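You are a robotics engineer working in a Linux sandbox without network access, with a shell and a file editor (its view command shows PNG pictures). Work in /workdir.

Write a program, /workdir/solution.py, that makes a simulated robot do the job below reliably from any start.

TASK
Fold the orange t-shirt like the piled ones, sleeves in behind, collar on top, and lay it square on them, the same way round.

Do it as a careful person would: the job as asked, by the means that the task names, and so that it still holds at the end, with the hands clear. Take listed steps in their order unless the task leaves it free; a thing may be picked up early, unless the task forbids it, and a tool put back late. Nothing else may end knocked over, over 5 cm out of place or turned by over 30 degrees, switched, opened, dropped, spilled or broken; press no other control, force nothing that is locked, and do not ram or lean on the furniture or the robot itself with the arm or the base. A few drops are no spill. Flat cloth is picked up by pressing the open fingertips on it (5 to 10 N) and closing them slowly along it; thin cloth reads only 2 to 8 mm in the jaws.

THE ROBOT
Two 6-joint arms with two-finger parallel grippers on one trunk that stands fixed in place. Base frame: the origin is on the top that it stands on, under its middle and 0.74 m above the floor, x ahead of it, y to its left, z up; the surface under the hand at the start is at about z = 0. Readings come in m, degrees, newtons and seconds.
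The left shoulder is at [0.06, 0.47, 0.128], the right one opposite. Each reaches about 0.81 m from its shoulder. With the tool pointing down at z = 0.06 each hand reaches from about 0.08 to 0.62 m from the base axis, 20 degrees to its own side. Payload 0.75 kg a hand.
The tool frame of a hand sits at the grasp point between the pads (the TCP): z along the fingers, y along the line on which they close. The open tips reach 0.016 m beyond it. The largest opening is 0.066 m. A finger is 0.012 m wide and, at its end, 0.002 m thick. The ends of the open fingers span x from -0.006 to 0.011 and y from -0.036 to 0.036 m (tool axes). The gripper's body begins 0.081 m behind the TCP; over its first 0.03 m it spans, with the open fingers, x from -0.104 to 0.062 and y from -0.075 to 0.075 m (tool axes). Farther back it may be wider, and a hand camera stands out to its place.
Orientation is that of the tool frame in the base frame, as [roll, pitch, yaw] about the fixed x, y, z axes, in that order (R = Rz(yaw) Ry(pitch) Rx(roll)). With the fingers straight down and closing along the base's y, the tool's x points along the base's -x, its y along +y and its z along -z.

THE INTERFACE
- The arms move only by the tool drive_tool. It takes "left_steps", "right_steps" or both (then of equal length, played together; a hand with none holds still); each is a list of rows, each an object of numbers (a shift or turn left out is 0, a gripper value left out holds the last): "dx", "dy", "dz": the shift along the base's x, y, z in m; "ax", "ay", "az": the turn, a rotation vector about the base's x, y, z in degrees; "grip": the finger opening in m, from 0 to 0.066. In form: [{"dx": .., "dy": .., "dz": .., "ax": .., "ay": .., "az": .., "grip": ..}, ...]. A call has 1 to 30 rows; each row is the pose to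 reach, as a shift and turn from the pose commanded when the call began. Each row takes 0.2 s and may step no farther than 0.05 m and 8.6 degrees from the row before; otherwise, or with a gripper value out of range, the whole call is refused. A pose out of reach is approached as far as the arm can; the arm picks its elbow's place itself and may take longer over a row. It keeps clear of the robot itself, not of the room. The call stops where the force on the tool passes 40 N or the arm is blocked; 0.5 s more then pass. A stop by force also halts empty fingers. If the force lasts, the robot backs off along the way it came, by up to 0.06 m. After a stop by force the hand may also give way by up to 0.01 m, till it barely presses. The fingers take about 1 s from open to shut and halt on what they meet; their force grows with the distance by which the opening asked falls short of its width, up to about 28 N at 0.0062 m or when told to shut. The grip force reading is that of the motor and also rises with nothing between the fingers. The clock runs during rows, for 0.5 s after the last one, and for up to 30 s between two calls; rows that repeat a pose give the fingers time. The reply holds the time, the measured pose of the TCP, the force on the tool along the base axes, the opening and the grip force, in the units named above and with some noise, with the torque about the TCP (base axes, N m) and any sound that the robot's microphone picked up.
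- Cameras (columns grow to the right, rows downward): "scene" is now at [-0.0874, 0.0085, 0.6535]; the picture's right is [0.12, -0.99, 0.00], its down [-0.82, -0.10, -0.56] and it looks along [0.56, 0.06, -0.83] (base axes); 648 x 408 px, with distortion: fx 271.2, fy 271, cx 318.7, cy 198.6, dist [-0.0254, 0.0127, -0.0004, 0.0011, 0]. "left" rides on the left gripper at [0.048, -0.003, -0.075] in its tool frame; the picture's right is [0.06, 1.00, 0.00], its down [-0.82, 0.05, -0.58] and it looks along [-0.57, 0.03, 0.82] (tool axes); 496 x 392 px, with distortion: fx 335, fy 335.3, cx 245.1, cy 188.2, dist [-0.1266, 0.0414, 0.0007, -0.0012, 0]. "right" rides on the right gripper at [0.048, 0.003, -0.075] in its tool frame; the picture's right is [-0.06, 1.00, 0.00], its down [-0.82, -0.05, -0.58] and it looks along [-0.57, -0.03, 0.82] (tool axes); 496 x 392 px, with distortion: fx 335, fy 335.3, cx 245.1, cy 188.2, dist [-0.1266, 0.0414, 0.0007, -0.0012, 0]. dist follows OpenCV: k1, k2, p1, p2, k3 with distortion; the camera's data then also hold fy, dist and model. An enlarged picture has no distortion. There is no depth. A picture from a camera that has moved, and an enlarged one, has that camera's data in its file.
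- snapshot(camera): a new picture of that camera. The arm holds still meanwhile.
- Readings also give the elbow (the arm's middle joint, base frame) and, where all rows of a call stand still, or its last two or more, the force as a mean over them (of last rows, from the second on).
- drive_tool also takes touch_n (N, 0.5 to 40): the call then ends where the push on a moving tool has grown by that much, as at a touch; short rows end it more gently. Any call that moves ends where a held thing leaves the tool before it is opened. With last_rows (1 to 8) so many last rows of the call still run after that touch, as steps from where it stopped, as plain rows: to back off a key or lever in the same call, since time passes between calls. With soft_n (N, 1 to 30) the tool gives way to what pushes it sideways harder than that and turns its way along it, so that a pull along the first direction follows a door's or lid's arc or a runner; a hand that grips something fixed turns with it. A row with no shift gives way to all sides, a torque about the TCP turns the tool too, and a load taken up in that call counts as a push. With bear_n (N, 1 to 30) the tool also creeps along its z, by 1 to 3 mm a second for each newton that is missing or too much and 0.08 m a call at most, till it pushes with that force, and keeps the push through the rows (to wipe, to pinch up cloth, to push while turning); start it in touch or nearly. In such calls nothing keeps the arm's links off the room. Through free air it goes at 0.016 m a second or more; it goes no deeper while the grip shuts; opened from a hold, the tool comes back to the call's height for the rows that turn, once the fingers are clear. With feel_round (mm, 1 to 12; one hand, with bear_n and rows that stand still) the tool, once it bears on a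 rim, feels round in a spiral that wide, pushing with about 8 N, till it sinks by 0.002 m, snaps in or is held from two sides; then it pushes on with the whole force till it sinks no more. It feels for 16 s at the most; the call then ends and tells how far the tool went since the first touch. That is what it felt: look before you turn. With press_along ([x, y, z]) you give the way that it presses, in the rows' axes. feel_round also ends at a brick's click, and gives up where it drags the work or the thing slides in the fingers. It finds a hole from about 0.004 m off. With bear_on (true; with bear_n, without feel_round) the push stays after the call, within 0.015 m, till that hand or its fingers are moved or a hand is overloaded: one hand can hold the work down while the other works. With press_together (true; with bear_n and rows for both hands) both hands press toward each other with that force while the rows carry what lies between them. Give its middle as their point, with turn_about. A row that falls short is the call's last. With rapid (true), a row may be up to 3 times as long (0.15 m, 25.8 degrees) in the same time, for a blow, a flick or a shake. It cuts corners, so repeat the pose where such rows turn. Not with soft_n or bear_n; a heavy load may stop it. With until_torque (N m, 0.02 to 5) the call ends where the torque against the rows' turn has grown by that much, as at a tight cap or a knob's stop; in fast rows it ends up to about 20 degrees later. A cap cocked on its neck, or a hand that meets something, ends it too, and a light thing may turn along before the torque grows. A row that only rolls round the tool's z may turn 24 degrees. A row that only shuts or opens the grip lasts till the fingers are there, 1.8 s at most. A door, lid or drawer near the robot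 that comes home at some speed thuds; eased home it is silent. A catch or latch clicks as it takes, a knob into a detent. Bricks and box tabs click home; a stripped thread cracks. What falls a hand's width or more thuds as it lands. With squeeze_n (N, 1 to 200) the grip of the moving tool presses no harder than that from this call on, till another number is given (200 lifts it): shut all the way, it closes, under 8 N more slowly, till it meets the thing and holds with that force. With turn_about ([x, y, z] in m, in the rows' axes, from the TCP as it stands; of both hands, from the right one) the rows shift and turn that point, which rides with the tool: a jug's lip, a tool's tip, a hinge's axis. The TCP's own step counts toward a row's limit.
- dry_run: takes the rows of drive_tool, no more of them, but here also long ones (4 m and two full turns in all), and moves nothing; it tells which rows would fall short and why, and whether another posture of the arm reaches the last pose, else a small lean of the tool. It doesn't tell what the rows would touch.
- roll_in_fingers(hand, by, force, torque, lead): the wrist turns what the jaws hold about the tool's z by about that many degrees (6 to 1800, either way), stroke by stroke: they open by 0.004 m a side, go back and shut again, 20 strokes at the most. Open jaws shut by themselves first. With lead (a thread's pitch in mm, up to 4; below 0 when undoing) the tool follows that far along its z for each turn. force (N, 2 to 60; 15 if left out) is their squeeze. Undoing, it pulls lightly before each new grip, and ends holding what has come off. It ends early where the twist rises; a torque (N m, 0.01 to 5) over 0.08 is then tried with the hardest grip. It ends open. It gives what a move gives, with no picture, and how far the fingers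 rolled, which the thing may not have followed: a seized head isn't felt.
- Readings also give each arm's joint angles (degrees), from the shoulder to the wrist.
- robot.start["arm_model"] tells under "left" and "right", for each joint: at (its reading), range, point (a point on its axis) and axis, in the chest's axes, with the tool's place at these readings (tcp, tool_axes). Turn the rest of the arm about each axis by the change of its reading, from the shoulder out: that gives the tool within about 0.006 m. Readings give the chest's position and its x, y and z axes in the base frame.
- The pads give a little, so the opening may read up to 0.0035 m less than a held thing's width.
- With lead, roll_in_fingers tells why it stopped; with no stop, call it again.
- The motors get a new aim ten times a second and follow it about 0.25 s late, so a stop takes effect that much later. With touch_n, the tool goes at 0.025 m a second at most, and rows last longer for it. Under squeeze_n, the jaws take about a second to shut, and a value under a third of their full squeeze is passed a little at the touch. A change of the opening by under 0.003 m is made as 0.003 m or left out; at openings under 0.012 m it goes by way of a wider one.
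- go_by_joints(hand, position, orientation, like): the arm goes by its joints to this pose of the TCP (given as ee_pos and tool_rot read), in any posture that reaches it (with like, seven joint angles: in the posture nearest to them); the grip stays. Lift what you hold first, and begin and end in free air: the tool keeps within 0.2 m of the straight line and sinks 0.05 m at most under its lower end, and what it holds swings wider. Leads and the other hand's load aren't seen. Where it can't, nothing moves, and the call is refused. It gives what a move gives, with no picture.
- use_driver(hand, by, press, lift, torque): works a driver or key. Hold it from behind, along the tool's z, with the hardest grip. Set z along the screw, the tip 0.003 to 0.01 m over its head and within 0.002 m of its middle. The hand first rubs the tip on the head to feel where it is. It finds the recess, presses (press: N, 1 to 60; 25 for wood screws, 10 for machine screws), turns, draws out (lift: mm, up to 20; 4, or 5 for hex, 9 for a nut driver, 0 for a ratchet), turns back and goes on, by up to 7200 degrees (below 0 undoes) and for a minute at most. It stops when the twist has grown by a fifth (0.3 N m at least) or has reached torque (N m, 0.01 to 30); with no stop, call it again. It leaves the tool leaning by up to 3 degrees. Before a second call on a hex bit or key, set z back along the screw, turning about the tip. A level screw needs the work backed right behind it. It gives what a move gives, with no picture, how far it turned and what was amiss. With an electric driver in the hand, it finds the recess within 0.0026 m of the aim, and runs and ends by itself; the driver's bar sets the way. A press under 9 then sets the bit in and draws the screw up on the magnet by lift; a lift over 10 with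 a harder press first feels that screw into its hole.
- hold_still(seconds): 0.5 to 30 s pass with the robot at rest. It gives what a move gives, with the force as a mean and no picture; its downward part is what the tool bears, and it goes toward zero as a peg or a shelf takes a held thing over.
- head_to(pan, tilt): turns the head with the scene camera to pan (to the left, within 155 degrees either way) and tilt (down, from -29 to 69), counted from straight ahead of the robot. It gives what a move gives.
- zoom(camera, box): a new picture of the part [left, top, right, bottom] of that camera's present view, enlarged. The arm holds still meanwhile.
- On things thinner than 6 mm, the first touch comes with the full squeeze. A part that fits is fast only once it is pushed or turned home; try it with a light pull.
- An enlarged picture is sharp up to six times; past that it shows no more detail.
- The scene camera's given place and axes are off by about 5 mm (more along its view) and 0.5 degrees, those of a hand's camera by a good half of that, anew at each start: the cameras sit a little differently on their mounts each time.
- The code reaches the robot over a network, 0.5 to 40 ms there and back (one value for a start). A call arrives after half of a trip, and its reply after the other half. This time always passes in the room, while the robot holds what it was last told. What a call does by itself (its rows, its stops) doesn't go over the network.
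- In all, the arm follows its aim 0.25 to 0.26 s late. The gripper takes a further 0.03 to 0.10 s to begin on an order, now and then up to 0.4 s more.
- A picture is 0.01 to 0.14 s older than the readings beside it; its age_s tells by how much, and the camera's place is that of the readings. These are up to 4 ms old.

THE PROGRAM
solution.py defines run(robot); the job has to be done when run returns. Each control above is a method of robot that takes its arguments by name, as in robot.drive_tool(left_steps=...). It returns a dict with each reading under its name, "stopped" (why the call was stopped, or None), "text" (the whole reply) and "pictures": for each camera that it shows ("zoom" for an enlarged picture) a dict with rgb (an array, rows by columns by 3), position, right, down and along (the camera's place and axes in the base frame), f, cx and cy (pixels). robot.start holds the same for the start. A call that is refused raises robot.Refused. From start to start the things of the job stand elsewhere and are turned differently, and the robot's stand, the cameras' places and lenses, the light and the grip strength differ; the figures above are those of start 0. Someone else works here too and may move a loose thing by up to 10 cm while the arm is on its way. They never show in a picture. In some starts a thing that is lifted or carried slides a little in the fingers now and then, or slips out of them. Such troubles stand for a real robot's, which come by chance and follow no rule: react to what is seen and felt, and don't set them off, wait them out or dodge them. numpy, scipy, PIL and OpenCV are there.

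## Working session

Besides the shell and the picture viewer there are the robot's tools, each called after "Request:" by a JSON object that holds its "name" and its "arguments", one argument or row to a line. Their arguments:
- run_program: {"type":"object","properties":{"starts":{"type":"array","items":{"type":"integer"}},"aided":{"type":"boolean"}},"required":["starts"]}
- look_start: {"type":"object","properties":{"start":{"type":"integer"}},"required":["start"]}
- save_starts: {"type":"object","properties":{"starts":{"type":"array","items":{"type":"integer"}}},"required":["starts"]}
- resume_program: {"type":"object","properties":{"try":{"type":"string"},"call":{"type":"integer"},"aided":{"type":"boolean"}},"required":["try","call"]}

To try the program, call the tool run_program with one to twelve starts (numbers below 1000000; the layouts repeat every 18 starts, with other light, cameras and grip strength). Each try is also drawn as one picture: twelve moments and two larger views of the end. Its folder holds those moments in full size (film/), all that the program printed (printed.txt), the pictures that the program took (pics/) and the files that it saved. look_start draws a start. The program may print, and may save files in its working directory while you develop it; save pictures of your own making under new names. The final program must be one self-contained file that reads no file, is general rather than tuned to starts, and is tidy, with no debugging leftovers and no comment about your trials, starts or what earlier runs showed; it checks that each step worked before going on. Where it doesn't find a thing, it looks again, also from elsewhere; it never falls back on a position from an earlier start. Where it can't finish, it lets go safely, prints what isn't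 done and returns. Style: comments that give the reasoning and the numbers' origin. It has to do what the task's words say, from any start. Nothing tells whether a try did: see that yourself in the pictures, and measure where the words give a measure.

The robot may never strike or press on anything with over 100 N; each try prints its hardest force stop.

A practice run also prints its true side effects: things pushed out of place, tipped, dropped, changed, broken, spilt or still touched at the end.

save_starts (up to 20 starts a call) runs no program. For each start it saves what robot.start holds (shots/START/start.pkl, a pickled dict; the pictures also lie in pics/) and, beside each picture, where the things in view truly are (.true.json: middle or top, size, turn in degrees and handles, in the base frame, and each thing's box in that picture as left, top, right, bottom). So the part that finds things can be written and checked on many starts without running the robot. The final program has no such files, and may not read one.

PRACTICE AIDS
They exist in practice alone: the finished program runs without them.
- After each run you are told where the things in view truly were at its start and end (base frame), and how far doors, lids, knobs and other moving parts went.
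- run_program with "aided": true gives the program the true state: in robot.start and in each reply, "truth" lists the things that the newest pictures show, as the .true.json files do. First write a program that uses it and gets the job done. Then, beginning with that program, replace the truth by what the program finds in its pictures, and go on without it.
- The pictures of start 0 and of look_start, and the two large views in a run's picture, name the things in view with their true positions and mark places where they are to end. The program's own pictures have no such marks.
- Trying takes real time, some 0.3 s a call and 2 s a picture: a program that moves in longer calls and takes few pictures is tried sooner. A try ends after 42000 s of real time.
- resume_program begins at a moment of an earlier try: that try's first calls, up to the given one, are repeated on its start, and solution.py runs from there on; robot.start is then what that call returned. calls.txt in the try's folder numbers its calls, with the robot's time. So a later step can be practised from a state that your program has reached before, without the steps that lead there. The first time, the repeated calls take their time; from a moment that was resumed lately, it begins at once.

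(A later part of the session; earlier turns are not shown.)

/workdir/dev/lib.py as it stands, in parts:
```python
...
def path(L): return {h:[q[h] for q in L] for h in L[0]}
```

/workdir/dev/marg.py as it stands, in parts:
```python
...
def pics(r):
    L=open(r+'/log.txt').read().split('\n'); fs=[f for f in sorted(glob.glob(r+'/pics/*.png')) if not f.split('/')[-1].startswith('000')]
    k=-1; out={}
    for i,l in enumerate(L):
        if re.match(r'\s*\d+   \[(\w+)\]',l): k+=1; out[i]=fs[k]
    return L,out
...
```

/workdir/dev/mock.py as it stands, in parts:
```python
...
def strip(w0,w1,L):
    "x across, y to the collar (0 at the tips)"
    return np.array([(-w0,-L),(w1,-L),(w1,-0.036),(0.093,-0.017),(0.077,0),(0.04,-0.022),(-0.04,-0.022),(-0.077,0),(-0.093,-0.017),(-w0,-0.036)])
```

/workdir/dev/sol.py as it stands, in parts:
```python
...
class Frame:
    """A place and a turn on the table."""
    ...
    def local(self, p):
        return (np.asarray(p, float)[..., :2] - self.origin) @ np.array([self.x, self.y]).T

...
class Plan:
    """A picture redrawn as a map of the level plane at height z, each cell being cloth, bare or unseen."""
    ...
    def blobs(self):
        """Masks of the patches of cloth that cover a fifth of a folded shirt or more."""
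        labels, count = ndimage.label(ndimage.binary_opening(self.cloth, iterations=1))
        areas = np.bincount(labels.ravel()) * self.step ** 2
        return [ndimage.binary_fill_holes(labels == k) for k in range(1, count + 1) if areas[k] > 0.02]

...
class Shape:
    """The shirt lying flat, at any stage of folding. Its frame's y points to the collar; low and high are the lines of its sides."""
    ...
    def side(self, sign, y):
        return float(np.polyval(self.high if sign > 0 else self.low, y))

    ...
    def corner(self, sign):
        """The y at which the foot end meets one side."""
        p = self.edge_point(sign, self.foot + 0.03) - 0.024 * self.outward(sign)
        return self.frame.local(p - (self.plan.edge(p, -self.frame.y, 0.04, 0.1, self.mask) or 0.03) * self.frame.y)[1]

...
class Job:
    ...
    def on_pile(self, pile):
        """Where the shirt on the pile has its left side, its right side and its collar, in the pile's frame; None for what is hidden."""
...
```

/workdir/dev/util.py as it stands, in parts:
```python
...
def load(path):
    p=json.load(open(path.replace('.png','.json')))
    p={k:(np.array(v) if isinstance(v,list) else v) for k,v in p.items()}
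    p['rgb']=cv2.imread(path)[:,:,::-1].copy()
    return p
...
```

View /workdir/view/a.png

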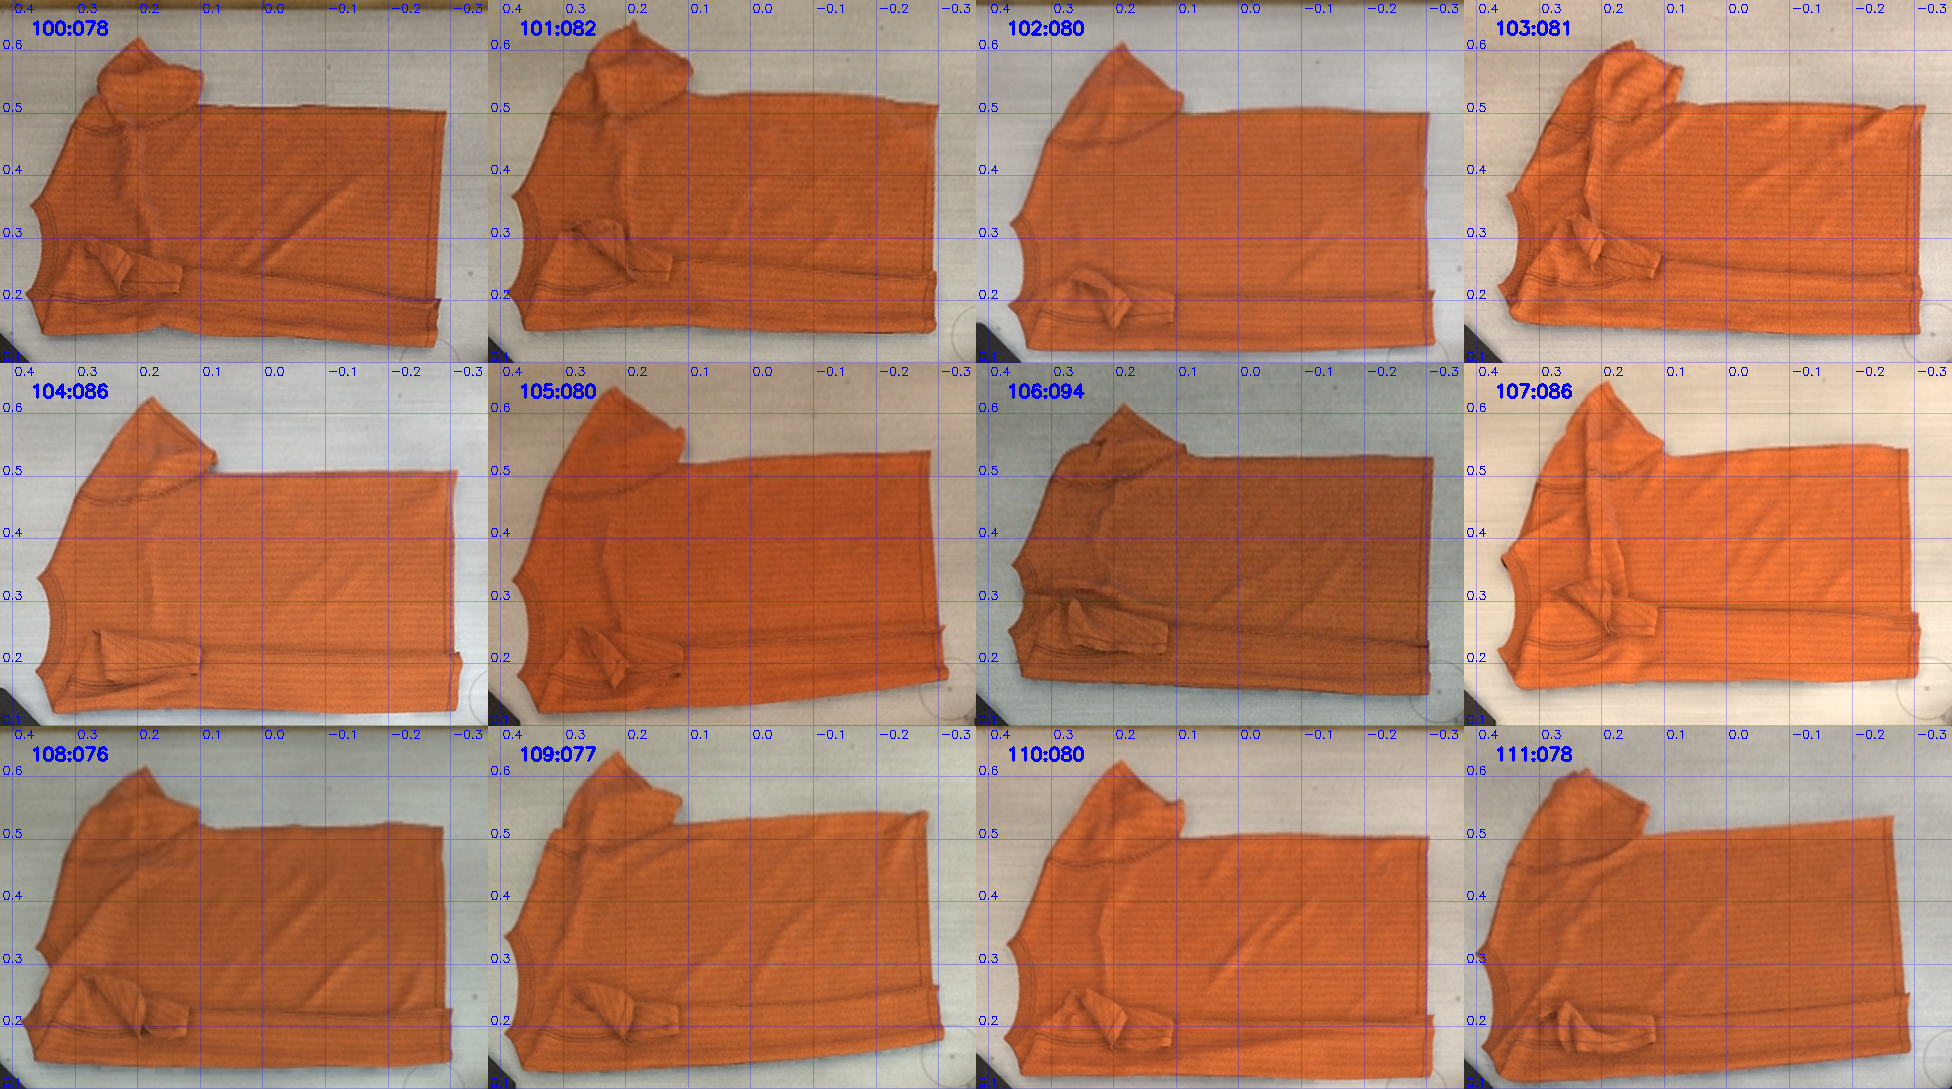

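View /workdir/view/b.png

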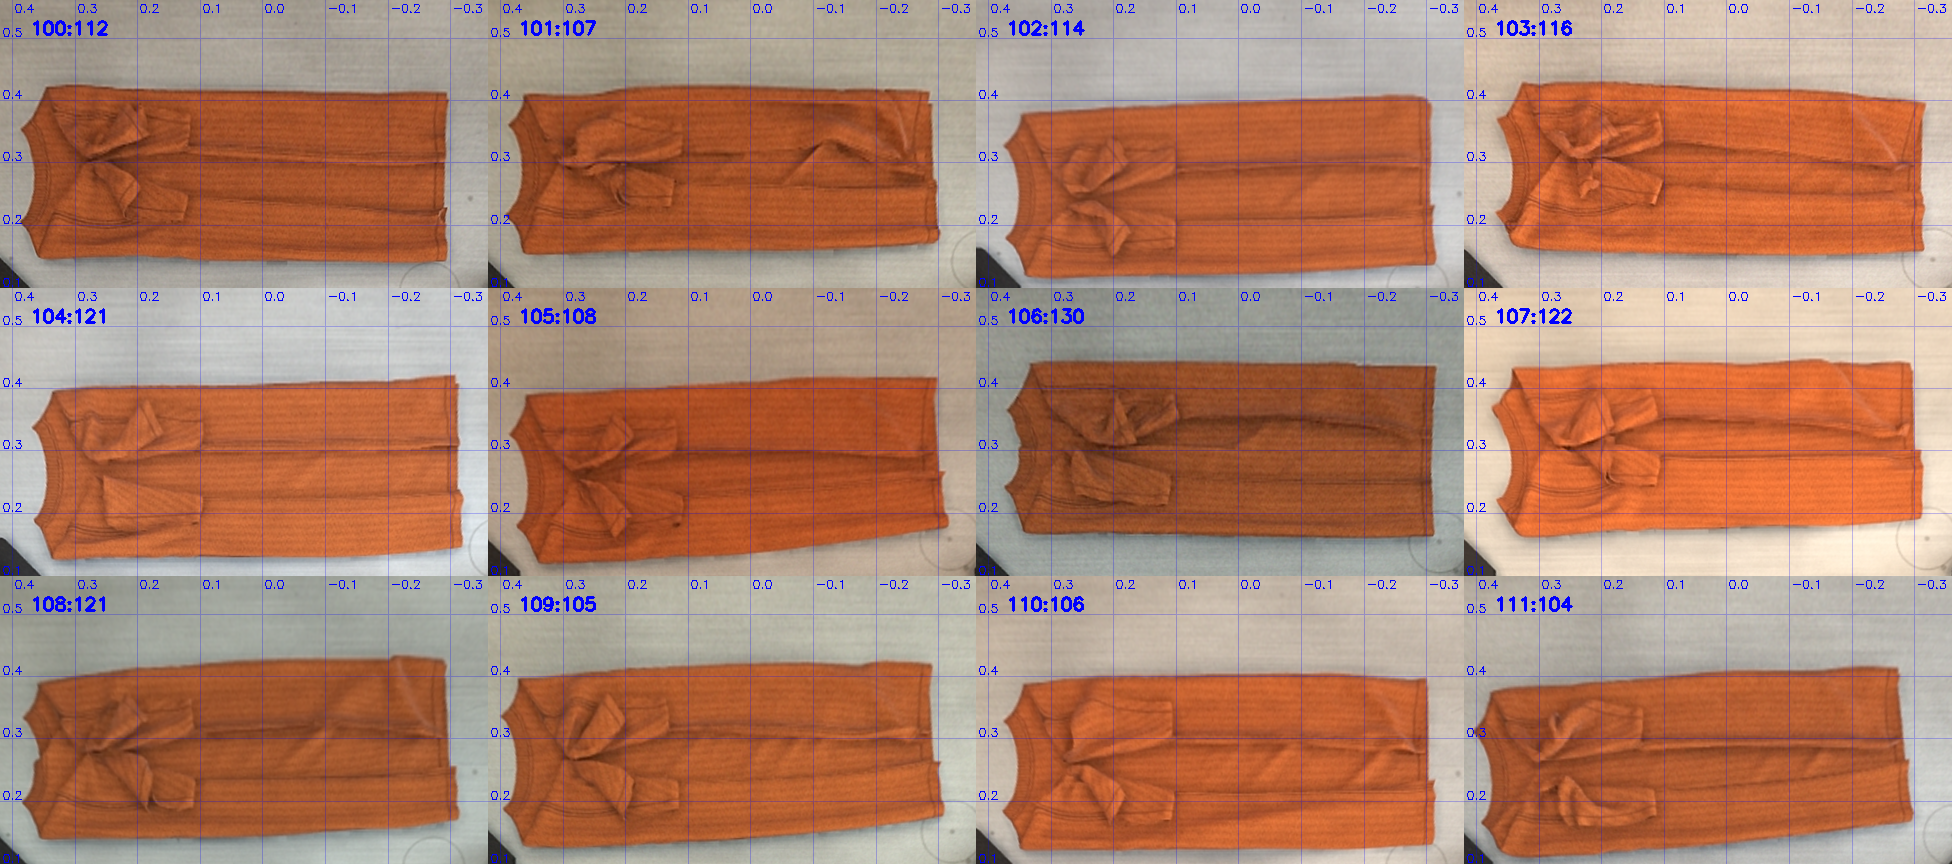

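View /workdir/view/t.png

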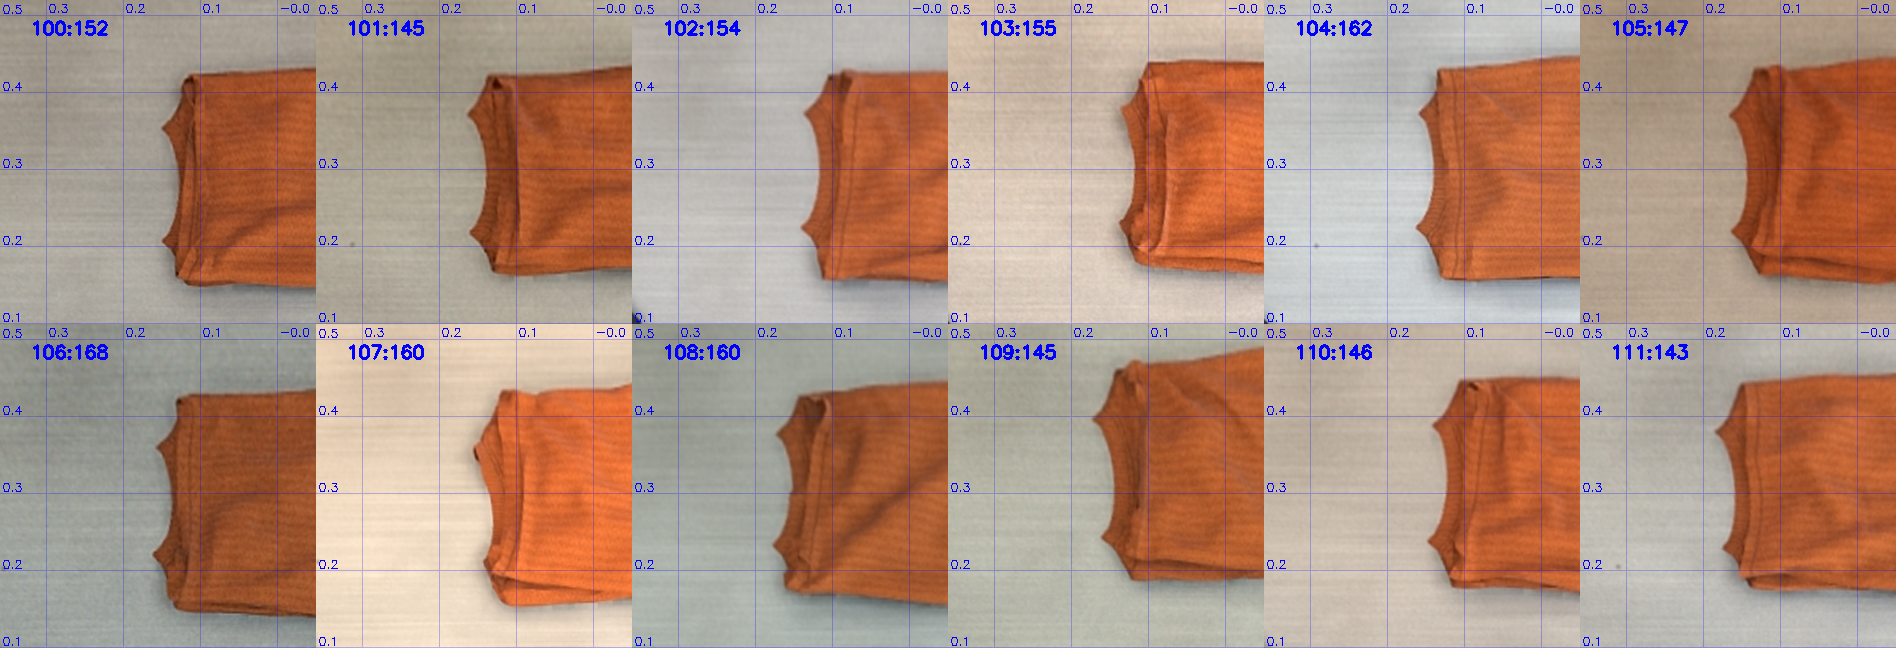

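```bash
cd /workdir; for r in runs/020_*; do echo $r; grep -B9 -A2 "^  more \[" $r/log.txt | grep -E "carry|more" | tail -3 | cut -c1-150; done; python dev/ph.py 020 106,100,103 640 'first_side.carry' scene 130,60,520,330 -2,-1 ; cp view/g.png view/a.png; python dev/ph.py 020 107,101,103 400 'take_packet|grasp.aim|place' left - -12,-11,-10,-9,-8,-7,-6,-5,-4,-3
```

```text
runs/020_start100
 61 first_side.carry       t=79.8 (2404s) L [205 269  43] Fz -0.3 w 2.2/32 | R [ 192 -290   41] Fz 1.0 w 1.5/32 
  more [0.09199999999999992, 0.0007119047619038588] [0.02607143 0.39391667]
 63 first_side.carry       t=81.3 (2451s) L [297 264  30] Fz -0.4 w 2.2/32 | R [ 192 -290   33] Fz 0.4 w 1.5/32 
runs/020_start101
 65 first_side.carry       t=82.4 (2490s) L [203 270  44] Fz 0.4 w 2.9/30 | R [ 192 -291   42] Fz 1.4 w 1.3/30 
  more [0.10599999999999993, 0.046248896631823286] [0.08796167 0.42463333]
 67 first_side.carry       t=84.2 (2553s) L [314 262  31] Fz 0.5 w 2.9/30 | R [ 236 -293   30] Fz -0.1 w 1.3/30 
runs/020_start102
 63 first_side.carry       t=80.1 (2414s) L [202 269  43] Fz 0.1 w 2.7/28 | R [ 192 -290   42] Fz 0.8 w 2.1/28 
  more [0.02999999999999986, 0.0] [0.08324176 0.40163626]
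 65 first_side.carry       t=81.2 (2451s) L [236 263  30] Fz 0.3 w 2.7/28 | R [ 193 -290   34] Fz 1.2 w 2.1/28 
runs/020_start103
 64 first_side.carry       t=81.0 (2462s) L [202 270  43] Fz 0.5 w 2.2/32 | R [ 191 -290   41] Fz 1.0 w 2.2/32 
  more [0.12, 0.04277575373344554] [0.07262257 0.41844842]
 66 first_side.carry       t=82.9 (2528s) L [329 261  31] Fz 0.0 w 2.2/32 | R [ 232 -294   30] Fz 0.4 w 2.2/32 
runs/020_start104
 68 first_side.carry       t=85.2 (2774s) L [205 267  42] Fz 0.6 w 2.2/21 | R [ 191 -292   40] Fz -0.2 w 2.2/21 
  more [0.04199999999999987, 0.004352380952380996] [0.01571429 0.39273333]
 70 first_side.carry       t=86.3 (2821s) L [247 264  30] Fz 0.3 w 2.2/21 | R [ 195 -294   30] Fz -0.5 w 2.2/21 
runs/020_start105
 63 first_side.carry       t=78.5 (2432s) L [203 268  44] Fz -0.4 w 2.3/21 | R [ 191 -290   42] Fz 0.4 w 2.2/21 
  more [0.033999999999999864, 0.04165476190476157] [0.03892857 0.40811667]
 65 first_side.carry       t=79.6 (2469s) L [242 264  32] Fz -0.6 w 2.3/21 | R [ 229 -294   30] Fz 1.0 w 2.2/21 
runs/020_start106
 75 first_side.carry       t=90.3 (2820s) L [202 268  44] Fz -0.9 w 2.2/33 | R [ 191 -289   43] Fz 1.1 w 2.9/33 
  more [0.08599999999999991, 0.0007261904761902693] [0.03535714 0.39661667]
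 77 first_side.carry       t=91.8 (2888s) L [293 265  31] Fz 0.7 w 2.2/33 | R [ 194 -290   33] Fz 1.2 w 2.9/33 
runs/020_start107
 68 first_side.carry       t=87.0 (2666s) L [201 271  45] Fz -0.5 w 2.8/33 | R [ 192 -291   43] Fz 1.2 w 2.2/33 
  more [0.10399999999999993, 0.05237728937728857] [0.02208791 0.40859414]
 70 first_side.carry       t=88.7 (2733s) L [311 262  30] Fz 0.7 w 2.8/33 | R [ 242 -293   30] Fz 1.3 w 2.2/33 
runs/020_start108
 59 first_side.carry       t=77.0 (2323s) L [203 268  42] Fz -0.3 w 2.2/33 | R [ 192 -290   41] Fz 2.4 w 2.2/32 
  more [0.0719999999999999, 0.021455066993771754] [0.03062842 0.40560978]
 61 first_side.carry       t=78.6 (2384s) L [278 264  32] Fz -0.2 w 2.2/33 | R [ 210 -294   30] Fz 1.7 w 2.2/33 
runs/020_start109
 60 first_side.carry       t=77.4 (2364s) L [204 269  44] Fz 0.1 w 2.1/33 | R [ 193 -290   42] Fz 1.4 w 1.5/33 
  more [0.03999999999999987, 0.06] [0.00160714 0.41555833]
 62 first_side.carry       t=78.7 (2407s) L [246 264  32] Fz 0.4 w 2.1/33 | R [ 249 -293   30] Fz 0.3 w 1.5/33 
runs/020_start110
 63 first_side.carry       t=79.6 (2431s) L [202 271  44] Fz -0.1 w 2.2/32 | R [ 193 -292   42] Fz 2.1 w 2.2/32 
  more [0.047999999999999876, 0.009654761904761666] [0.03892857 0.40211667]
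 65 first_side.carry       t=80.9 (2476s) L [257 262  30] Fz 0.1 w 2.2/32 | R [ 198 -294   31] Fz 0.1 w 2.2/32 
runs/020_start111
 61 first_side.carry       t=80.5 (2447s) L [202 269  40] Fz -0.5 w 3.0/22 | R [ 190 -290   41] Fz 0.8 w 1.5/22 
  more [0.021999999999999853, 0.06] [-0.02        0.40697143]
 63 first_side.carry       t=81.8 (2499s) L [229 262  32] Fz 0.1 w 3.0/22 | R [ 249 -293   32] Fz 0.4 w 1.5/22 
```

View /workdir/view/a.png

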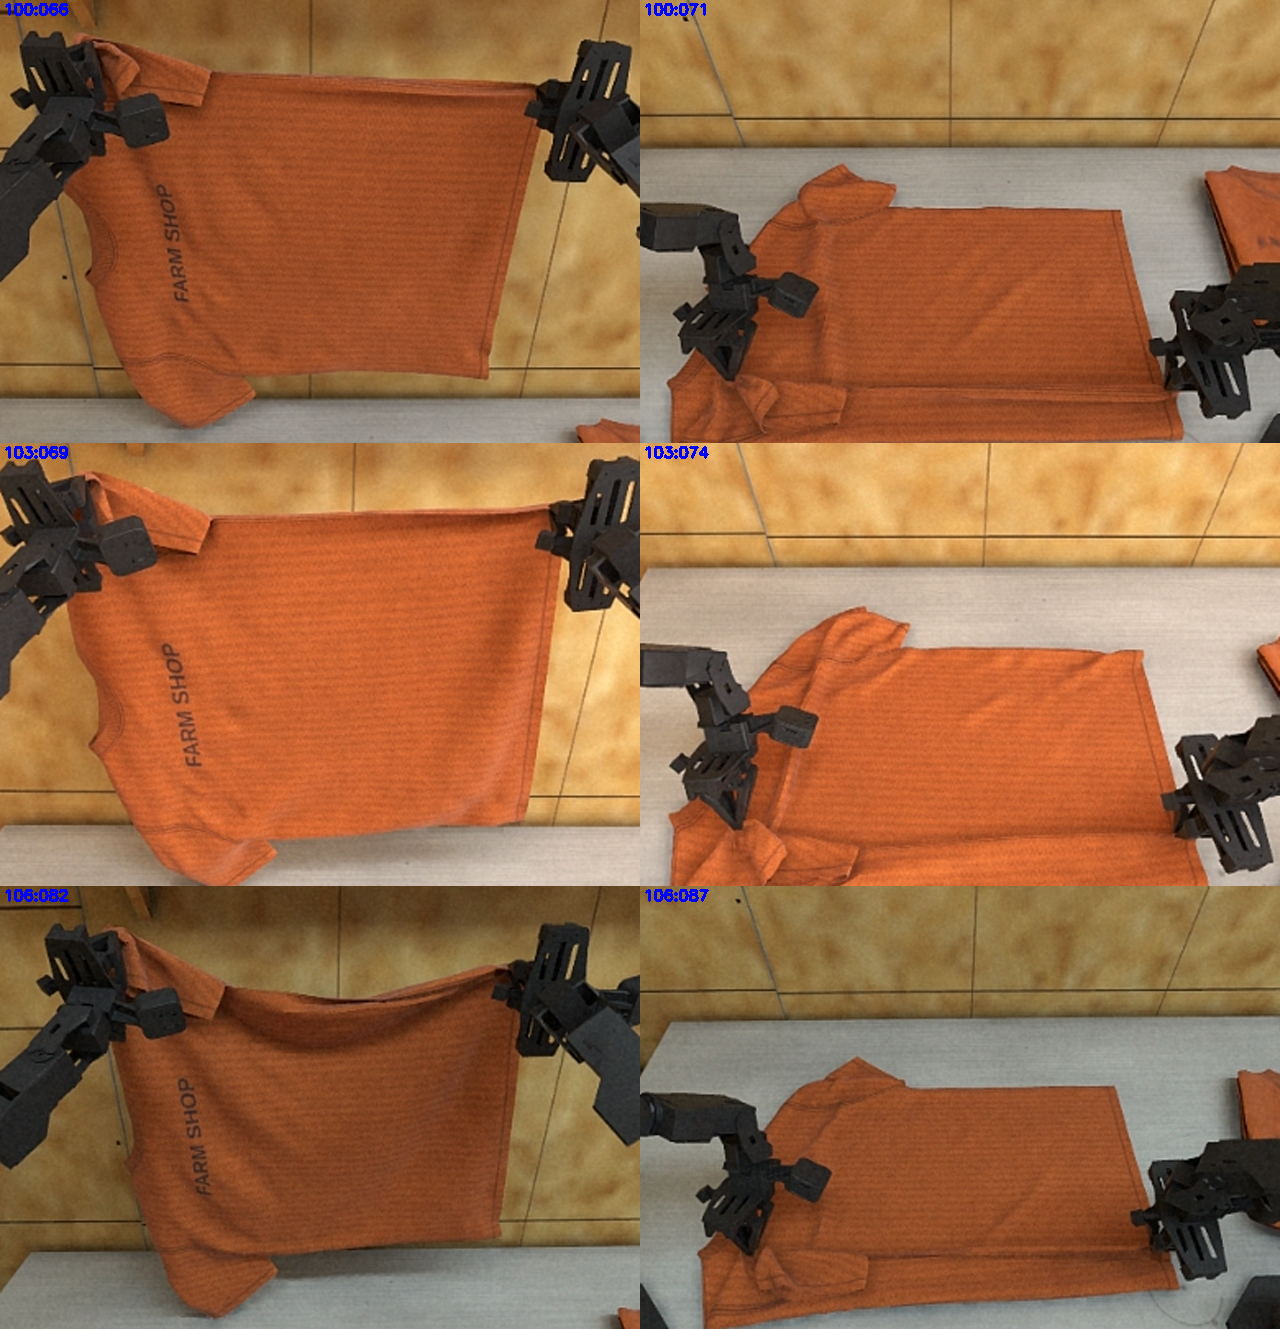

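```bash
cd /workdir; python dev/ph.py 020 107 496 'take_packet|grasp.aim|aim.unmoved' left - -9,-8,-7,-6,-5,-4,-3,-2,-1; python - <<'EOF'
import cv2,numpy as np
im=cv2.imread('/workdir/view/g.png'); w=496
cv2.imwrite('/workdir/view/g.png',np.vstack([im[:,i*3*w:(i+1)*3*w] for i in range(3)]))
EOF
grep -A75 "^Shape" runs/020_start107/log.txt | sed -n '/take_packet/,$p' | head -0; awk '/halve.release/{f=1} f' runs/020_start107/log.txt | grep -E "Shape|TRUE|far |aim |take_packet|bear|THIN" | cut -c1-230
```

```text
Shape Frame([ 0.299 -0.027], 3.7) length 0.339 widths 0.275 0.289 collar->low 0.130 ->high 0.145 area 0.093
   TRUE {'top_z': 0.042, 'neck': [0.265, 0.126, 0.002], 'corners': [[0.407, 0.116, 0.008], [0.146, 0.109, 0.011], [0.154, -0.192, 0.014], [0.408, -0.19, 0.023]], 'own_corners': [[0.302, 0.094, 0.007], [0.177, 0.093, 0.017], [0.275
147 slide.bear             t=176.9 (4624s) L [356  70  25] Fz 2.6 w 11.8/0 | R [ 248 -145   29] Fz 1.5 w 12.4/0 
148 slide.bear             t=178.0 (4674s) L [355  70  25] Fz 3.7 w 11.8/0 | R [ 248 -145   28] Fz 3.2 w 12.4/0 
Shape Frame([0.308 0.249], 14.6) length 0.341 widths 0.281 0.289 collar->low 0.133 ->high 0.148 area 0.093
   TRUE {'top_z': 0.041, 'neck': [0.245, 0.391, 0.002], 'corners': [[0.386, 0.411, 0.009], [0.131, 0.351, 0.011], [0.2, 0.063, 0.022], [0.446, 0.112, 0.012]], 'own_corners': [[0.286, 0.37, 0.007], [0.165, 0.341, 0.017], [0.28, 0.2
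158 shove.bear             t=194.1 (4998s) R [ 326 -804   20] Fz 8.4 w 65.0/0 
167 shove.bear             t=210.4 (5066s) R [ 407 -577   19] Fz 9.6 w 65.0/0 
Shape Frame([0.308 0.249], 14.5) length 0.341 widths 0.281 0.289 collar->low 0.133 ->high 0.148 area 0.093
   TRUE {'top_z': 0.041, 'neck': [0.245, 0.391, 0.002], 'corners': [[0.386, 0.411, 0.009], [0.131, 0.351, 0.011], [0.2, 0.063, 0.022], [0.446, 0.112, 0.012]], 'own_corners': [[0.286, 0.37, 0.007], [0.165, 0.341, 0.017], [0.28, 0.2
177 grasp.aim              t=227.7 (5135s) L [491 116 145] Fz -1.0 w 66.0/0 | R [162   9 140] Fz -1.3 w 65.6/0 
  far left 0.019 -0.002
  far right 0.066 -0.014
181 grasp.aim              t=229.0 (5151s) L [441 114  60] Fz -0.1 w 66.0/0 | R [193  63  53] Fz 0.2 w 65.6/0 
  aim left near 0.002 tilt -1.1 along 0.057
  aim right near 0.005 tilt -2.9 along 0.07
186 touch_down.bear        t=232.5 (5358s) L [396 105  22] Fz 6.9 w 49.6/0 | R [238  92  33] Fz 7.0 w 49.8/0 
187 take_packet.grasp      t=234.3 (5476s) L [396 103  23] Fz 7.5 w 4.8/33 | R [237  94  33] Fz 7.1 w 8.0/32 
  THIN BITE
190 take_packet.release    t=235.7 (5561s) L [396 102  23] Fz 1.5 w 19.6/0 | R [240  92  32] Fz 4.4 w 20.0/0 
191 take_packet.release    t=236.6 (5611s) L [404  78  31] Fz -0.5 w 19.8/0 | R [244  64  32] Fz 2.2 w 20.4/1 
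192 take_packet.release    t=237.6 (5661s) L [403  77  76] Fz -1.3 w 34.8/0 | R [245  59  80] Fz -2.1 w 35.2/0 
Shape Frame([0.31  0.226], 15.9) length 0.344 widths 0.289 0.276 collar->low 0.132 ->high 0.156 area 0.092
   TRUE {'top_z': 0.043, 'neck': [0.242, 0.366, 0.002], 'corners': [[0.381, 0.391, 0.009], [0.132, 0.328, 0.002], [0.215, 0.042, 0.019], [0.451, 0.09, 0.02]], 'own_corners': [[0.286, 0.343, 0.007], [0.161, 0.31, 0.019], [0.283, 0.
196 grasp.aim              t=248.3 (5704s) L [460  84 149] Fz -1.5 w 65.8/0 | R [177 -19 138] Fz 0.4 w 66.0/0 
  far left 0.03 0.001
  far right 0.046 -0.024
200 grasp.aim              t=249.8 (5710s) L [435  92  56] Fz 0.0 w 65.8/0 | R [201  47  55] Fz 0.4 w 66.0/0 
  aim left near 0.003 tilt -1.7 along 0.057
  aim right near 0.012 tilt -6.9 along 0.067
205 touch_down.bear        t=253.3 (5850s) L [393  70  22] Fz 9.6 w 55.2/0 | R [248  70  36] Fz 6.9 w 55.4/0 
206 take_packet.grasp      t=255.0 (5951s) L [394  70  20] Fz 8.5 w 3.6/33 | R [257  68  35] Fz 9.2 w 8.8/33 
  THIN BITE
209 take_packet.release    t=256.9 (6107s) L [395  71  20] Fz -3.9 w 20.4/0 | R [258  67  35] Fz 7.5 w 19.8/1 
210 take_packet.release    t=257.8 (6174s) L [398  45  23] Fz -3.5 w 20.4/0 | R [256  45  36] Fz 4.4 w 20.0/1 
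211 take_packet.release    t=258.8 (6228s) L [401  47  66] Fz -4.0 w 35.6/0 | R [272  32  83] Fz 1.2 w 35.0/0 
Shape Frame([0.309 0.2  ], 17.2) length 0.351 widths 0.276 0.267 collar->low 0.135 ->high 0.141 area 0.091
   TRUE {'top_z': 0.05, 'neck': [0.241, 0.344, 0.002], 'corners': [[0.372, 0.375, 0.003], [0.132, 0.305, 0.002], [0.219, 0.015, 0.012], [0.455, 0.073, 0.008]], 'own_corners': [[0.29, 0.319, 0.008], [0.159, 0.283, 0.019], [0.284, 0
215 grasp.aim              t=269.5 (6294s) L [414  35 141] Fz -1.0 w 66.0/0 | R [187 -45 140] Fz 0.6 w 66.0/0 
  far left 0.036 0.001
  far right 0.05 -0.024
219 grasp.aim              t=270.9 (6300s) L [423  58  59] Fz 0.2 w 66.0/0 | R [208  22  53] Fz 0.5 w 66.0/0 
  aim left near 0.002 tilt -1.1 along 0.06
  aim right near 0.012 tilt -6.9 along 0.067
224 touch_down.bear        t=274.4 (6409s) L [410  59  24] Fz 1.4 w 56.0/0 | R [254  36  36] Fz 5.9 w 56.0/0 
225 touch_down.bear        t=275.5 (6476s) L [412  56  22] Fz 2.7 w 56.0/0 | R [254  36  36] Fz 9.8 w 55.6/0 
226 touch_down.bear        t=276.6 (6546s) L [412  55  22] Fz 4.9 w 56.2/0 | R [254  36  35] Fz 5.8 w 55.4/0 
227 take_packet.grasp      t=278.7 (6712s) L [413  59  21] Fz 9.3 w 5.0/33 | R [259  38  32] Fz 8.4 w 7.8/26 
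261 shove.bear             t=322.6 (7963s) R [344   5  21] Fz 13.3 w 66.0/0 
262 shove.bear             t=323.7 (7966s) R [344   4  21] Fz 0.7 w 66.0/0 
263 shove.bear             t=324.9 (7969s) R [344   4  21] Fz 7.7 w 66.0/0 
272 shove.bear             t=341.1 (8141s) R [ 403 -221   17] Fz 5.8 w 65.6/0 
```

View /workdir/view/g.png

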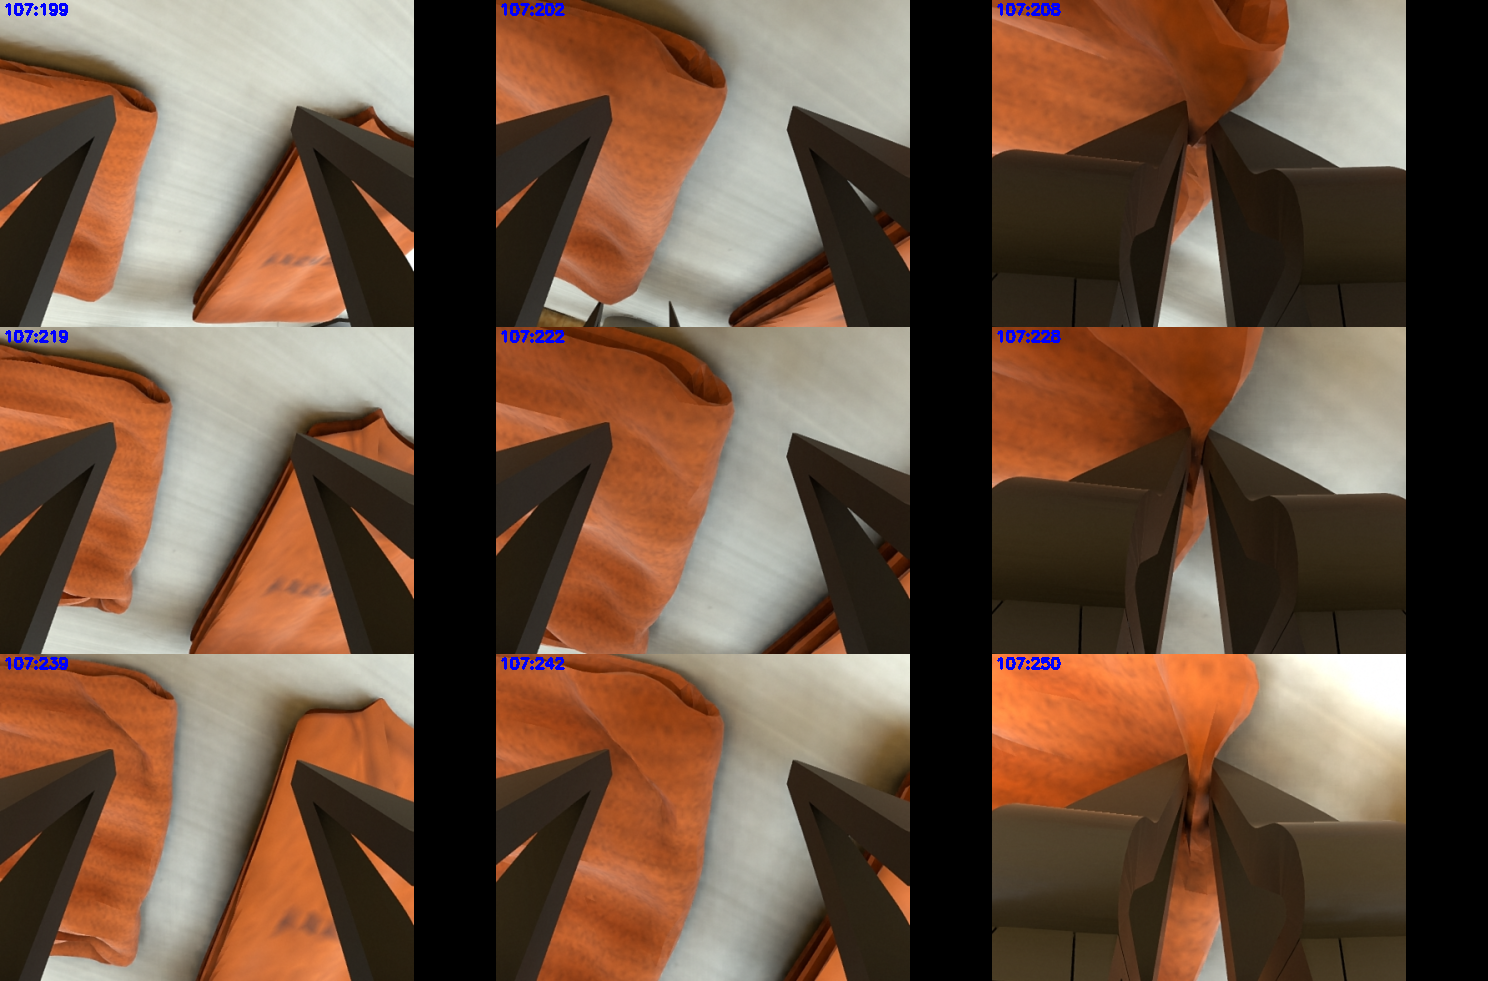

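```bash
cd /workdir; cat > dev/flap.py <<'EOF'
import sys,glob,re,ast,numpy as np
sys.path.insert(0,'/workdir/dev')
import sol
mm=lambda a:np.round(np.array(a)*1000).astype(int).tolist()
def body(c):
    c=np.array(c)[:,:2]; return c
for no in sys.argv[1:]:
  for r in sorted(glob.glob(f'/workdir/runs/{no}_*'),key=lambda r:int(re.findall(r'start(\d+)',r)[0])):
    T=open(r+'/log.txt').read(); L=T.split('\n'); k=[i for i,l in enumerate(L) if l.startswith('PLACED')]
    g=[i for i,l in enumerate(L) if 'take_packet.grasp' in l or 'place.grasp' in l]
    if not k or not g: continue
    sh=[i for i,l in enumerate(L[:g[0]]) if l.startswith('Shape')][-1]
    m=re.search(r'Frame\(\[\s*(\S+)\s+(\S+)\s*\], (\S+)\)',L[sh]); fr=sol.Frame((float(m[1]),float(m[2])),float(m[3]))
    t=ast.literal_eval(L[sh+1].split('TRUE')[1].strip()); c=fr.local(np.array(t['corners'])); mid=c[c[:,1]<0,0].mean()
    o=fr.local(np.array(t['own_corners']))[:,0]-mid; nk=fr.local(np.array(t['neck']))[0]-mid
    q=L[k[0]+1]; gg=lambda key:np.array(ast.literal_eval(re.search(key+r' (\[\[.*?\]\]|\[.*?\])',q)[1])); pc=gg('corners'); m2=pc[pc[:,0]<0,1].mean()
    print(re.findall(r'start(.*)',r)[0].ljust(3),L[0][:48].ljust(48),'relay',T.count('RELAY'),'before far,near',mm(o[:2]),'neck',mm(nk),'after',mm(gg('own')[:2,1]-m2),'neck',mm(gg('neck')[1]-m2),'change',mm(gg('own')[:2,1]-m2-o[:2]),mm(gg('neck')[1]-m2-nk),'foot mid',mm(m2))
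EOF
python dev/flap.py 020 019 017
```

```text
100 {'lead': 0.0, 'taper': 0.0, 'margin': 0.045}     relay 1 before far,near [39, -76] neck 10 after [31, -88] neck -10 change [-8, -12] -20 foot mid -13
101 {'lead': 0.01, 'taper': 0.02, 'margin': 0.045}   relay 0 before far,near [24, -71] neck 15 after [27, -80] neck -1 change [4, -9] -15 foot mid 3
102 {'lead': 0.02, 'taper': 0.0, 'margin': 0.045}    relay 0 before far,near [32, -102] neck 12 after [110, -88] neck 30 change [78, 14] 19 foot mid -11
103 {'lead': 0.0, 'taper': 0.02, 'margin': 0.045}    relay 0 before far,near [0, -93] neck -3 after [26, -82] neck 24 change [25, 11] 27 foot mid 2
104 {'lead': 0.01, 'taper': 0.0, 'margin': 0.045}    relay 0 before far,near [43, -88] neck 20 after [78, -88] neck -12 change [34, -1] -32 foot mid 4
105 {'lead': 0.02, 'taper': 0.02, 'margin': 0.045}   relay 0 before far,near [40, -72] neck 14 after [56, -100] neck 17 change [16, -28] 3 foot mid -1
106 {'lead': 0.0, 'taper': 0.0, 'margin': 0.057}     relay 0 before far,near [52, -98] neck 21 after [44, -78] neck -8 change [-7, 19] -29 foot mid 4
107 {'lead': 0.01, 'taper': 0.02, 'margin': 0.057}   relay 0 before far,near [35, -89] neck 0 after [40, -124] neck -40 change [6, -34] -41 foot mid 4
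108 {'lead': 0.02, 'taper': 0.0, 'margin': 0.057}    relay 1 before far,near [15, -78] neck 17 after [55, -133] neck 3 change [40, -55] -14 foot mid -18
109 {'lead': 0.0, 'taper': 0.02, 'margin': 0.057}    relay 0 before far,near [20, -71] neck 8 after [18, -63] neck -3 change [-2, 8] -10 foot mid -1
110 {'lead': 0.01, 'taper': 0.0, 'margin': 0.057}    relay 0 before far,near [16, -102] neck 8 after [16, -66] neck 12 change [0, 36] 4 foot mid -4
111 {'lead': 0.02, 'taper': 0.02, 'margin': 0.057}   relay 1 before far,near [32, -101] neck 0 after [3, -146] neck 6 change [-29, -45] 6 foot mid -14
0   {'far_lean': 30, 'far_high': 0.08}               relay 0 before far,near [34, -97] neck 3 after [60, -207] neck 5 change [26, -110] 2 foot mid 2
2   {'far_lean': 30, 'span': 0.225, 'flare': 15}     relay 0 before far,near [23, -121] neck 4 after [56, -136] neck 23 change [33, -15] 19 foot mid 10
3   {'far_u': 0.37, 's': 0.115, 'droop': 0.03}       relay 0 before far,near [27, -85] neck 8 after [80, -107] neck 12 change [54, -22] 5 foot mid -9
5   {'s': 0.09, 'droop': 0.01, 'taut': 0.01}         relay 0 before far,near [31, -104] neck 2 after [79, -105] neck 12 change [48, -1] 10 foot mid 1
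6   {'far_lean': 30, 'far_high': 0.08, 's': 0.115, ' relay 0 before far,near [97, -123] neck 9 after [77, -194] neck -8 change [-20, -72] -16 foot mid 8
7   {'far_u': 0.37, 'span': 0.225, 'flare': 15}      relay 0 before far,near [45, -105] neck 30 after [98, -112] neck 7 change [53, -7] -23 foot mid -5
9   {'far_lean': 30, 's': 0.09, 'droop': 0.01, 'taut relay 0 before far,near [36, -97] neck -1 after [90, -81] neck 12 change [54, 16] 13 foot mid -29
11  {'s': 0.115, 'droop': 0.03, 'span': 0.225, 'flar relay 0 before far,near [46, -70] neck 9 after [90, -91] neck 15 change [44, -21] 6 foot mid -1
12  {'far_lean': 30, 'far_high': 0.08, 's': 0.09, 'd relay 0 before far,near [29, -57] neck 37 after [50, -123] neck 24 change [21, -66] -13 foot mid 9
13  {'far_u': 0.37, 'pre': 0.56}                     relay 0 before far,near [21, -74] neck 8 after [57, -92] neck -9 change [35, -18] -17 foot mid 11
15  {'far_lean': 30, 's': 0.115, 'droop': 0.03, 'pre relay 0 before far,near [47, -58] neck 34 after [110, -100] neck 26 change [62, -41] -8 foot mid -9
16  {'far_u': 0.31, 'far_high': 0.06, 'far_lean': 30 relay 0 before far,near [108, -70] neck 4 after [71, -144] neck -9 change [-37, -74] -13 foot mid 4
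0   {'margin': 0.03, 'flare': 15, 'askew': 0}        relay 0 before far,near [65, -102] neck -10 after [74, -119] neck -16 change [10, -16] -6 foot mid 4
1   {'margin': 0.045, 'askew': 10, 'droop': 0.05}    relay 0 before far,near [55, -92] neck 28 after [91, -76] neck 39 change [37, 17] 11 foot mid -2
2   {'margin': 0.045, 'flare': 12, 'askew': 10, 'pin relay 0 before far,near [48, -92] neck -4 after [141, -90] neck 13 change [93, 2] 17 foot mid -13
4   {'margin': 0.06, 'extra': 0.038}                 relay 0 before far,near [99, -96] neck 44 after [134, -81] neck 2 change [36, 15] -41 foot mid -22
6   {'margin': 0.06, 'flare': 10, 'extra': 0.062}    relay 0 before far,near [47, -83] neck 24 after [41, -132] neck 16 change [-6, -49] -8 foot mid 22
8   {'margin': 0.075, 'droop': 0.05, 'pinch': 0.7}   relay 0 before far,near [59, -96] neck 45 after [86, -100] neck 26 change [27, -4] -18 foot mid 1
10  {'margin': 0.075, 'flare': 8}                    relay 0 before far,near [71, -83] neck 13 after [118, -54] neck 44 change [47, 29] 31 foot mid -38
12  {'margin': 0.06, 'flare': 10, 'droop': 0.05}     relay 0 before far,near [59, -91] neck 9 after [62, -94] neck 16 change [3, -4] 7 foot mid 2
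14  {'margin': 0.045, 'flare': 12, 'askew': 10, 'ext relay 0 before far,near [62, -118] neck 17 after [102, -97] neck 15 change [40, 21] -2 foot mid 3
17  {'margin': 0.06, 'stretch': 0.0}                 relay 0 before far,near [56, -105] neck 41 after [77, -98] neck 27 change [21, 7] -14 foot mid -5
33  {'margin': 0.06}                                 relay 0 before far,near [84, -111] neck 4 after [38, -108] neck -4 change [-46, 3] -8 foot mid 1
45  {'margin': 0.075}                                relay 0 before far,near [38, -107] neck 8 after [74, -100] neck 4 change [36, 7] -4 foot mid -4
```

```bash
cd /workdir; cat > dev/pred.py <<'EOF'
import sys,glob,re,ast
sys.path.insert(0,'/workdir/dev')
from util import *
import sol
from marg import pics
sol.note=lambda *a:None
rows=[]
class J(sol.Job):
    def __init__(s,f): s.f=f
    def picture(s,camera='scene'): return load(s.f)
for no in sys.argv[1:]:
  for r in sorted(glob.glob(f'/workdir/runs/{no}_*'),key=lambda r:int(re.findall(r'start(\d+)',r)[0])):
    L,F=pics(r); k=[i for i,l in enumerate(L) if l.startswith('PLACED')]
    g=[i for i,l in enumerate(L) if 'take_packet.grasp' in l or 'place.grasp' in l]
    if not k or not g: continue
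    g=g[-1]; sh=[i for i,l in enumerate(L[:g]) if l.startswith('Shape')][-1]
    plan=sol.Plan(load(F[sh-1]),0.012); b=max(plan.blobs(),key=lambda b:plan.xy[b].mean(0)[1]); S=sol.Shape(plan,b,103,1.0); fr=S.frame
    t=ast.literal_eval(L[sh+1].split('TRUE')[1].strip()); c=fr.local(np.array(t['corners'])); ft=c[c[:,1]<0]; ft=ft[np.argsort(ft[:,0])]
    H=np.array([fr.local(np.array(x.split(),float)/1000) for x in re.findall(r'[LR] \[([^\]]*)\]',L[g])])
    v=[float(x) for x in re.findall(r'-?\d+\.\d*',L[k[0]])[:3]]; pile=sol.Frame(v[:2],v[2])
    ft_i=[i for i,l in enumerate(L) if l.startswith('  foot')][0]; i=[i for i in F if i>ft_i and 'scene' in F[i]][0]
    l,rr,col=J(F[i]).on_pile(pile)
    ff=-0.005*1.1 if int(no)>=20 else 0
    y=S.foot+0.04; mid=(S.side(1,y)+S.side(-1,y))/2
    row=np.array([0.6*(l+rr)+0.003-ff,col[1]-0.006-ff,S.collar[0]-mid,S.corner(1)-S.corner(-1),ft[1,1]-ft[0,1],H[0,1]-H[1,1],H[:,0].mean()-mid,fr.local(np.array(t['neck']))[0]-ft[:,0].mean()])*1000
    rows.append(row); print(no,re.findall(r'start(.*)',r)[0].ljust(3),np.round(row).astype(int))
A=np.array(rows); np.set_printoptions(precision=2,suppress=True)
print('off, collar | collar-mid, fold slope seen, true slope, hands slope, hands mid, true neck'); print(A.mean(0),A.std(0)); print(np.corrcoef(A.T)[:2])
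for cols in([3],[2,3],[4],[4,7],[5],[2,3,5,6]):
  for tgt in (0,1):
    X=np.c_[A[:,cols],np.ones(len(A))]; w=np.linalg.lstsq(X,A[:,tgt],rcond=None)[0]; print(cols,tgt,w,(X@w-A[:,tgt]).std())
EOF
python dev/pred.py 020 019 017
```

```text
020 100 [ 18  14  -8 -13 -19 -29  -5  10]
020 101 [ 11  -2   8  -3   8 -20  -9  17]
020 102 [-2 18  0  4 12 -5 -3 12]
020 103 [ 8 14  0  1 -1 18 -1 -4]
020 104 [ -1  -6   4  -9 -12 -24  -8  20]
020 105 [ 15  22   1  -7 -12  -9 -23  14]
020 106 [ 13  18   5 -15 -21 -13 -17  21]
020 107 [  7 -14  -3 -11 -14 -26 -18  -3]
020 108 [ 26  34   0 -16 -20   4  -2  17]
020 109 [  6  -6  -7 -10 -14 -19 -23   8]
020 110 [  6  -2  -3 -12 -17 -17  -2   8]
020 111 [ 25  30  -7  -8  -8 -26 -15   0]
019 0   [  1   8  -9  -2  -3  15 -11   3]
019 2   [ 15  36  -3  -7 -11  -4 -10   4]
019 3   [  8   8   2 -12 -11 -37  -9   7]
019 5   [  8   8  -8 -12  -7 -16 -12   2]
019 6   [-5 -4 -1  0 -4 11 -8  9]
019 7   [  0   0   8 -17 -22 -20 -11  29]
019 9   [ -2 -24 -15  -8  -6 -26 -12  -1]
019 11  [ 13  24  -9  -5  -2 -18 -11   9]
019 12  [ 28  32  27 -11 -16 -25  -7  37]
019 13  [ 13   4   0  -9 -13   5 -10   8]
019 15  [  7  16   7  -6 -12 -11 -11  34]
019 16  [-10 -12 -13 -16 -20 -15 -10   4]
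017 0   [ -5 -16 -28 -10 -12   6 -14 -11]
017 1   [ -4  28  15 -15 -17 -25 -15  28]
017 2   [  8   0 -13   1  -3  -5  -2  -4]
017 4   [  7 -12  25 -18 -26 -26  -2  44]
017 6   [  5  32  13  -6  -5   7 -13  24]
017 8   [  9  24  24 -13 -19  -8  -8  45]
017 10  [-10   0 -11 -13 -16 -28 -11  13]
017 12  [ 12   8   1   2   0 -11   5   9]
017 14  [  6  16   0 -17 -18 -29 -25  17]
017 17  [ -5  16  28  -7 -11 -26 -14  41]
017 33  [-2 -8 -9 -5 -8 -6  8  4]
017 45  [ -2   4  -4 -10  -9 -32 -13   8]
off, collar | collar-mid, fold slope seen, true slope, hands slope, hands mid, true neck
[  6.25   8.39   0.43  -8.75 -10.79 -13.55  -9.79  13.42] [ 9.29 15.58 12.11  5.76  8.12 14.03  6.95 13.86]
[[ 1.    0.58  0.2  -0.04 -0.07  0.    0.04  0.07]
 [ 0.58  1.    0.42  0.03  0.02  0.12 -0.09  0.35]]
[3] 0 [-0.07  5.64] 9.277579883131185
[3] 1 [0.09 9.15] 15.574595910825327
[2, 3] 0 [ 0.15 -0.01  6.08] 9.097557461600411
[2, 3] 1 [ 0.56  0.3  10.78] 14.060916246194008
[4] 0 [-0.08  5.34] 9.260910272110985
[4] 1 [0.04 8.79] 15.579829341822746
[4, 7] 0 [-0.06  0.03  5.13] 9.251742363137495
[4, 7] 1 [0.34 0.47 5.85] 14.39584272186545
[5] 0 [0.   6.26] 9.286408504364637
[5] 1 [ 0.13 10.13] 15.478393648114999
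[2, 3, 5, 6] 0 [ 0.15 -0.08  0.03  0.05  6.46] 9.080971145675347
[2, 3, 5, 6] 1 [ 0.61  0.21  0.24 -0.42  9.1 ] 13.55904599232336
```

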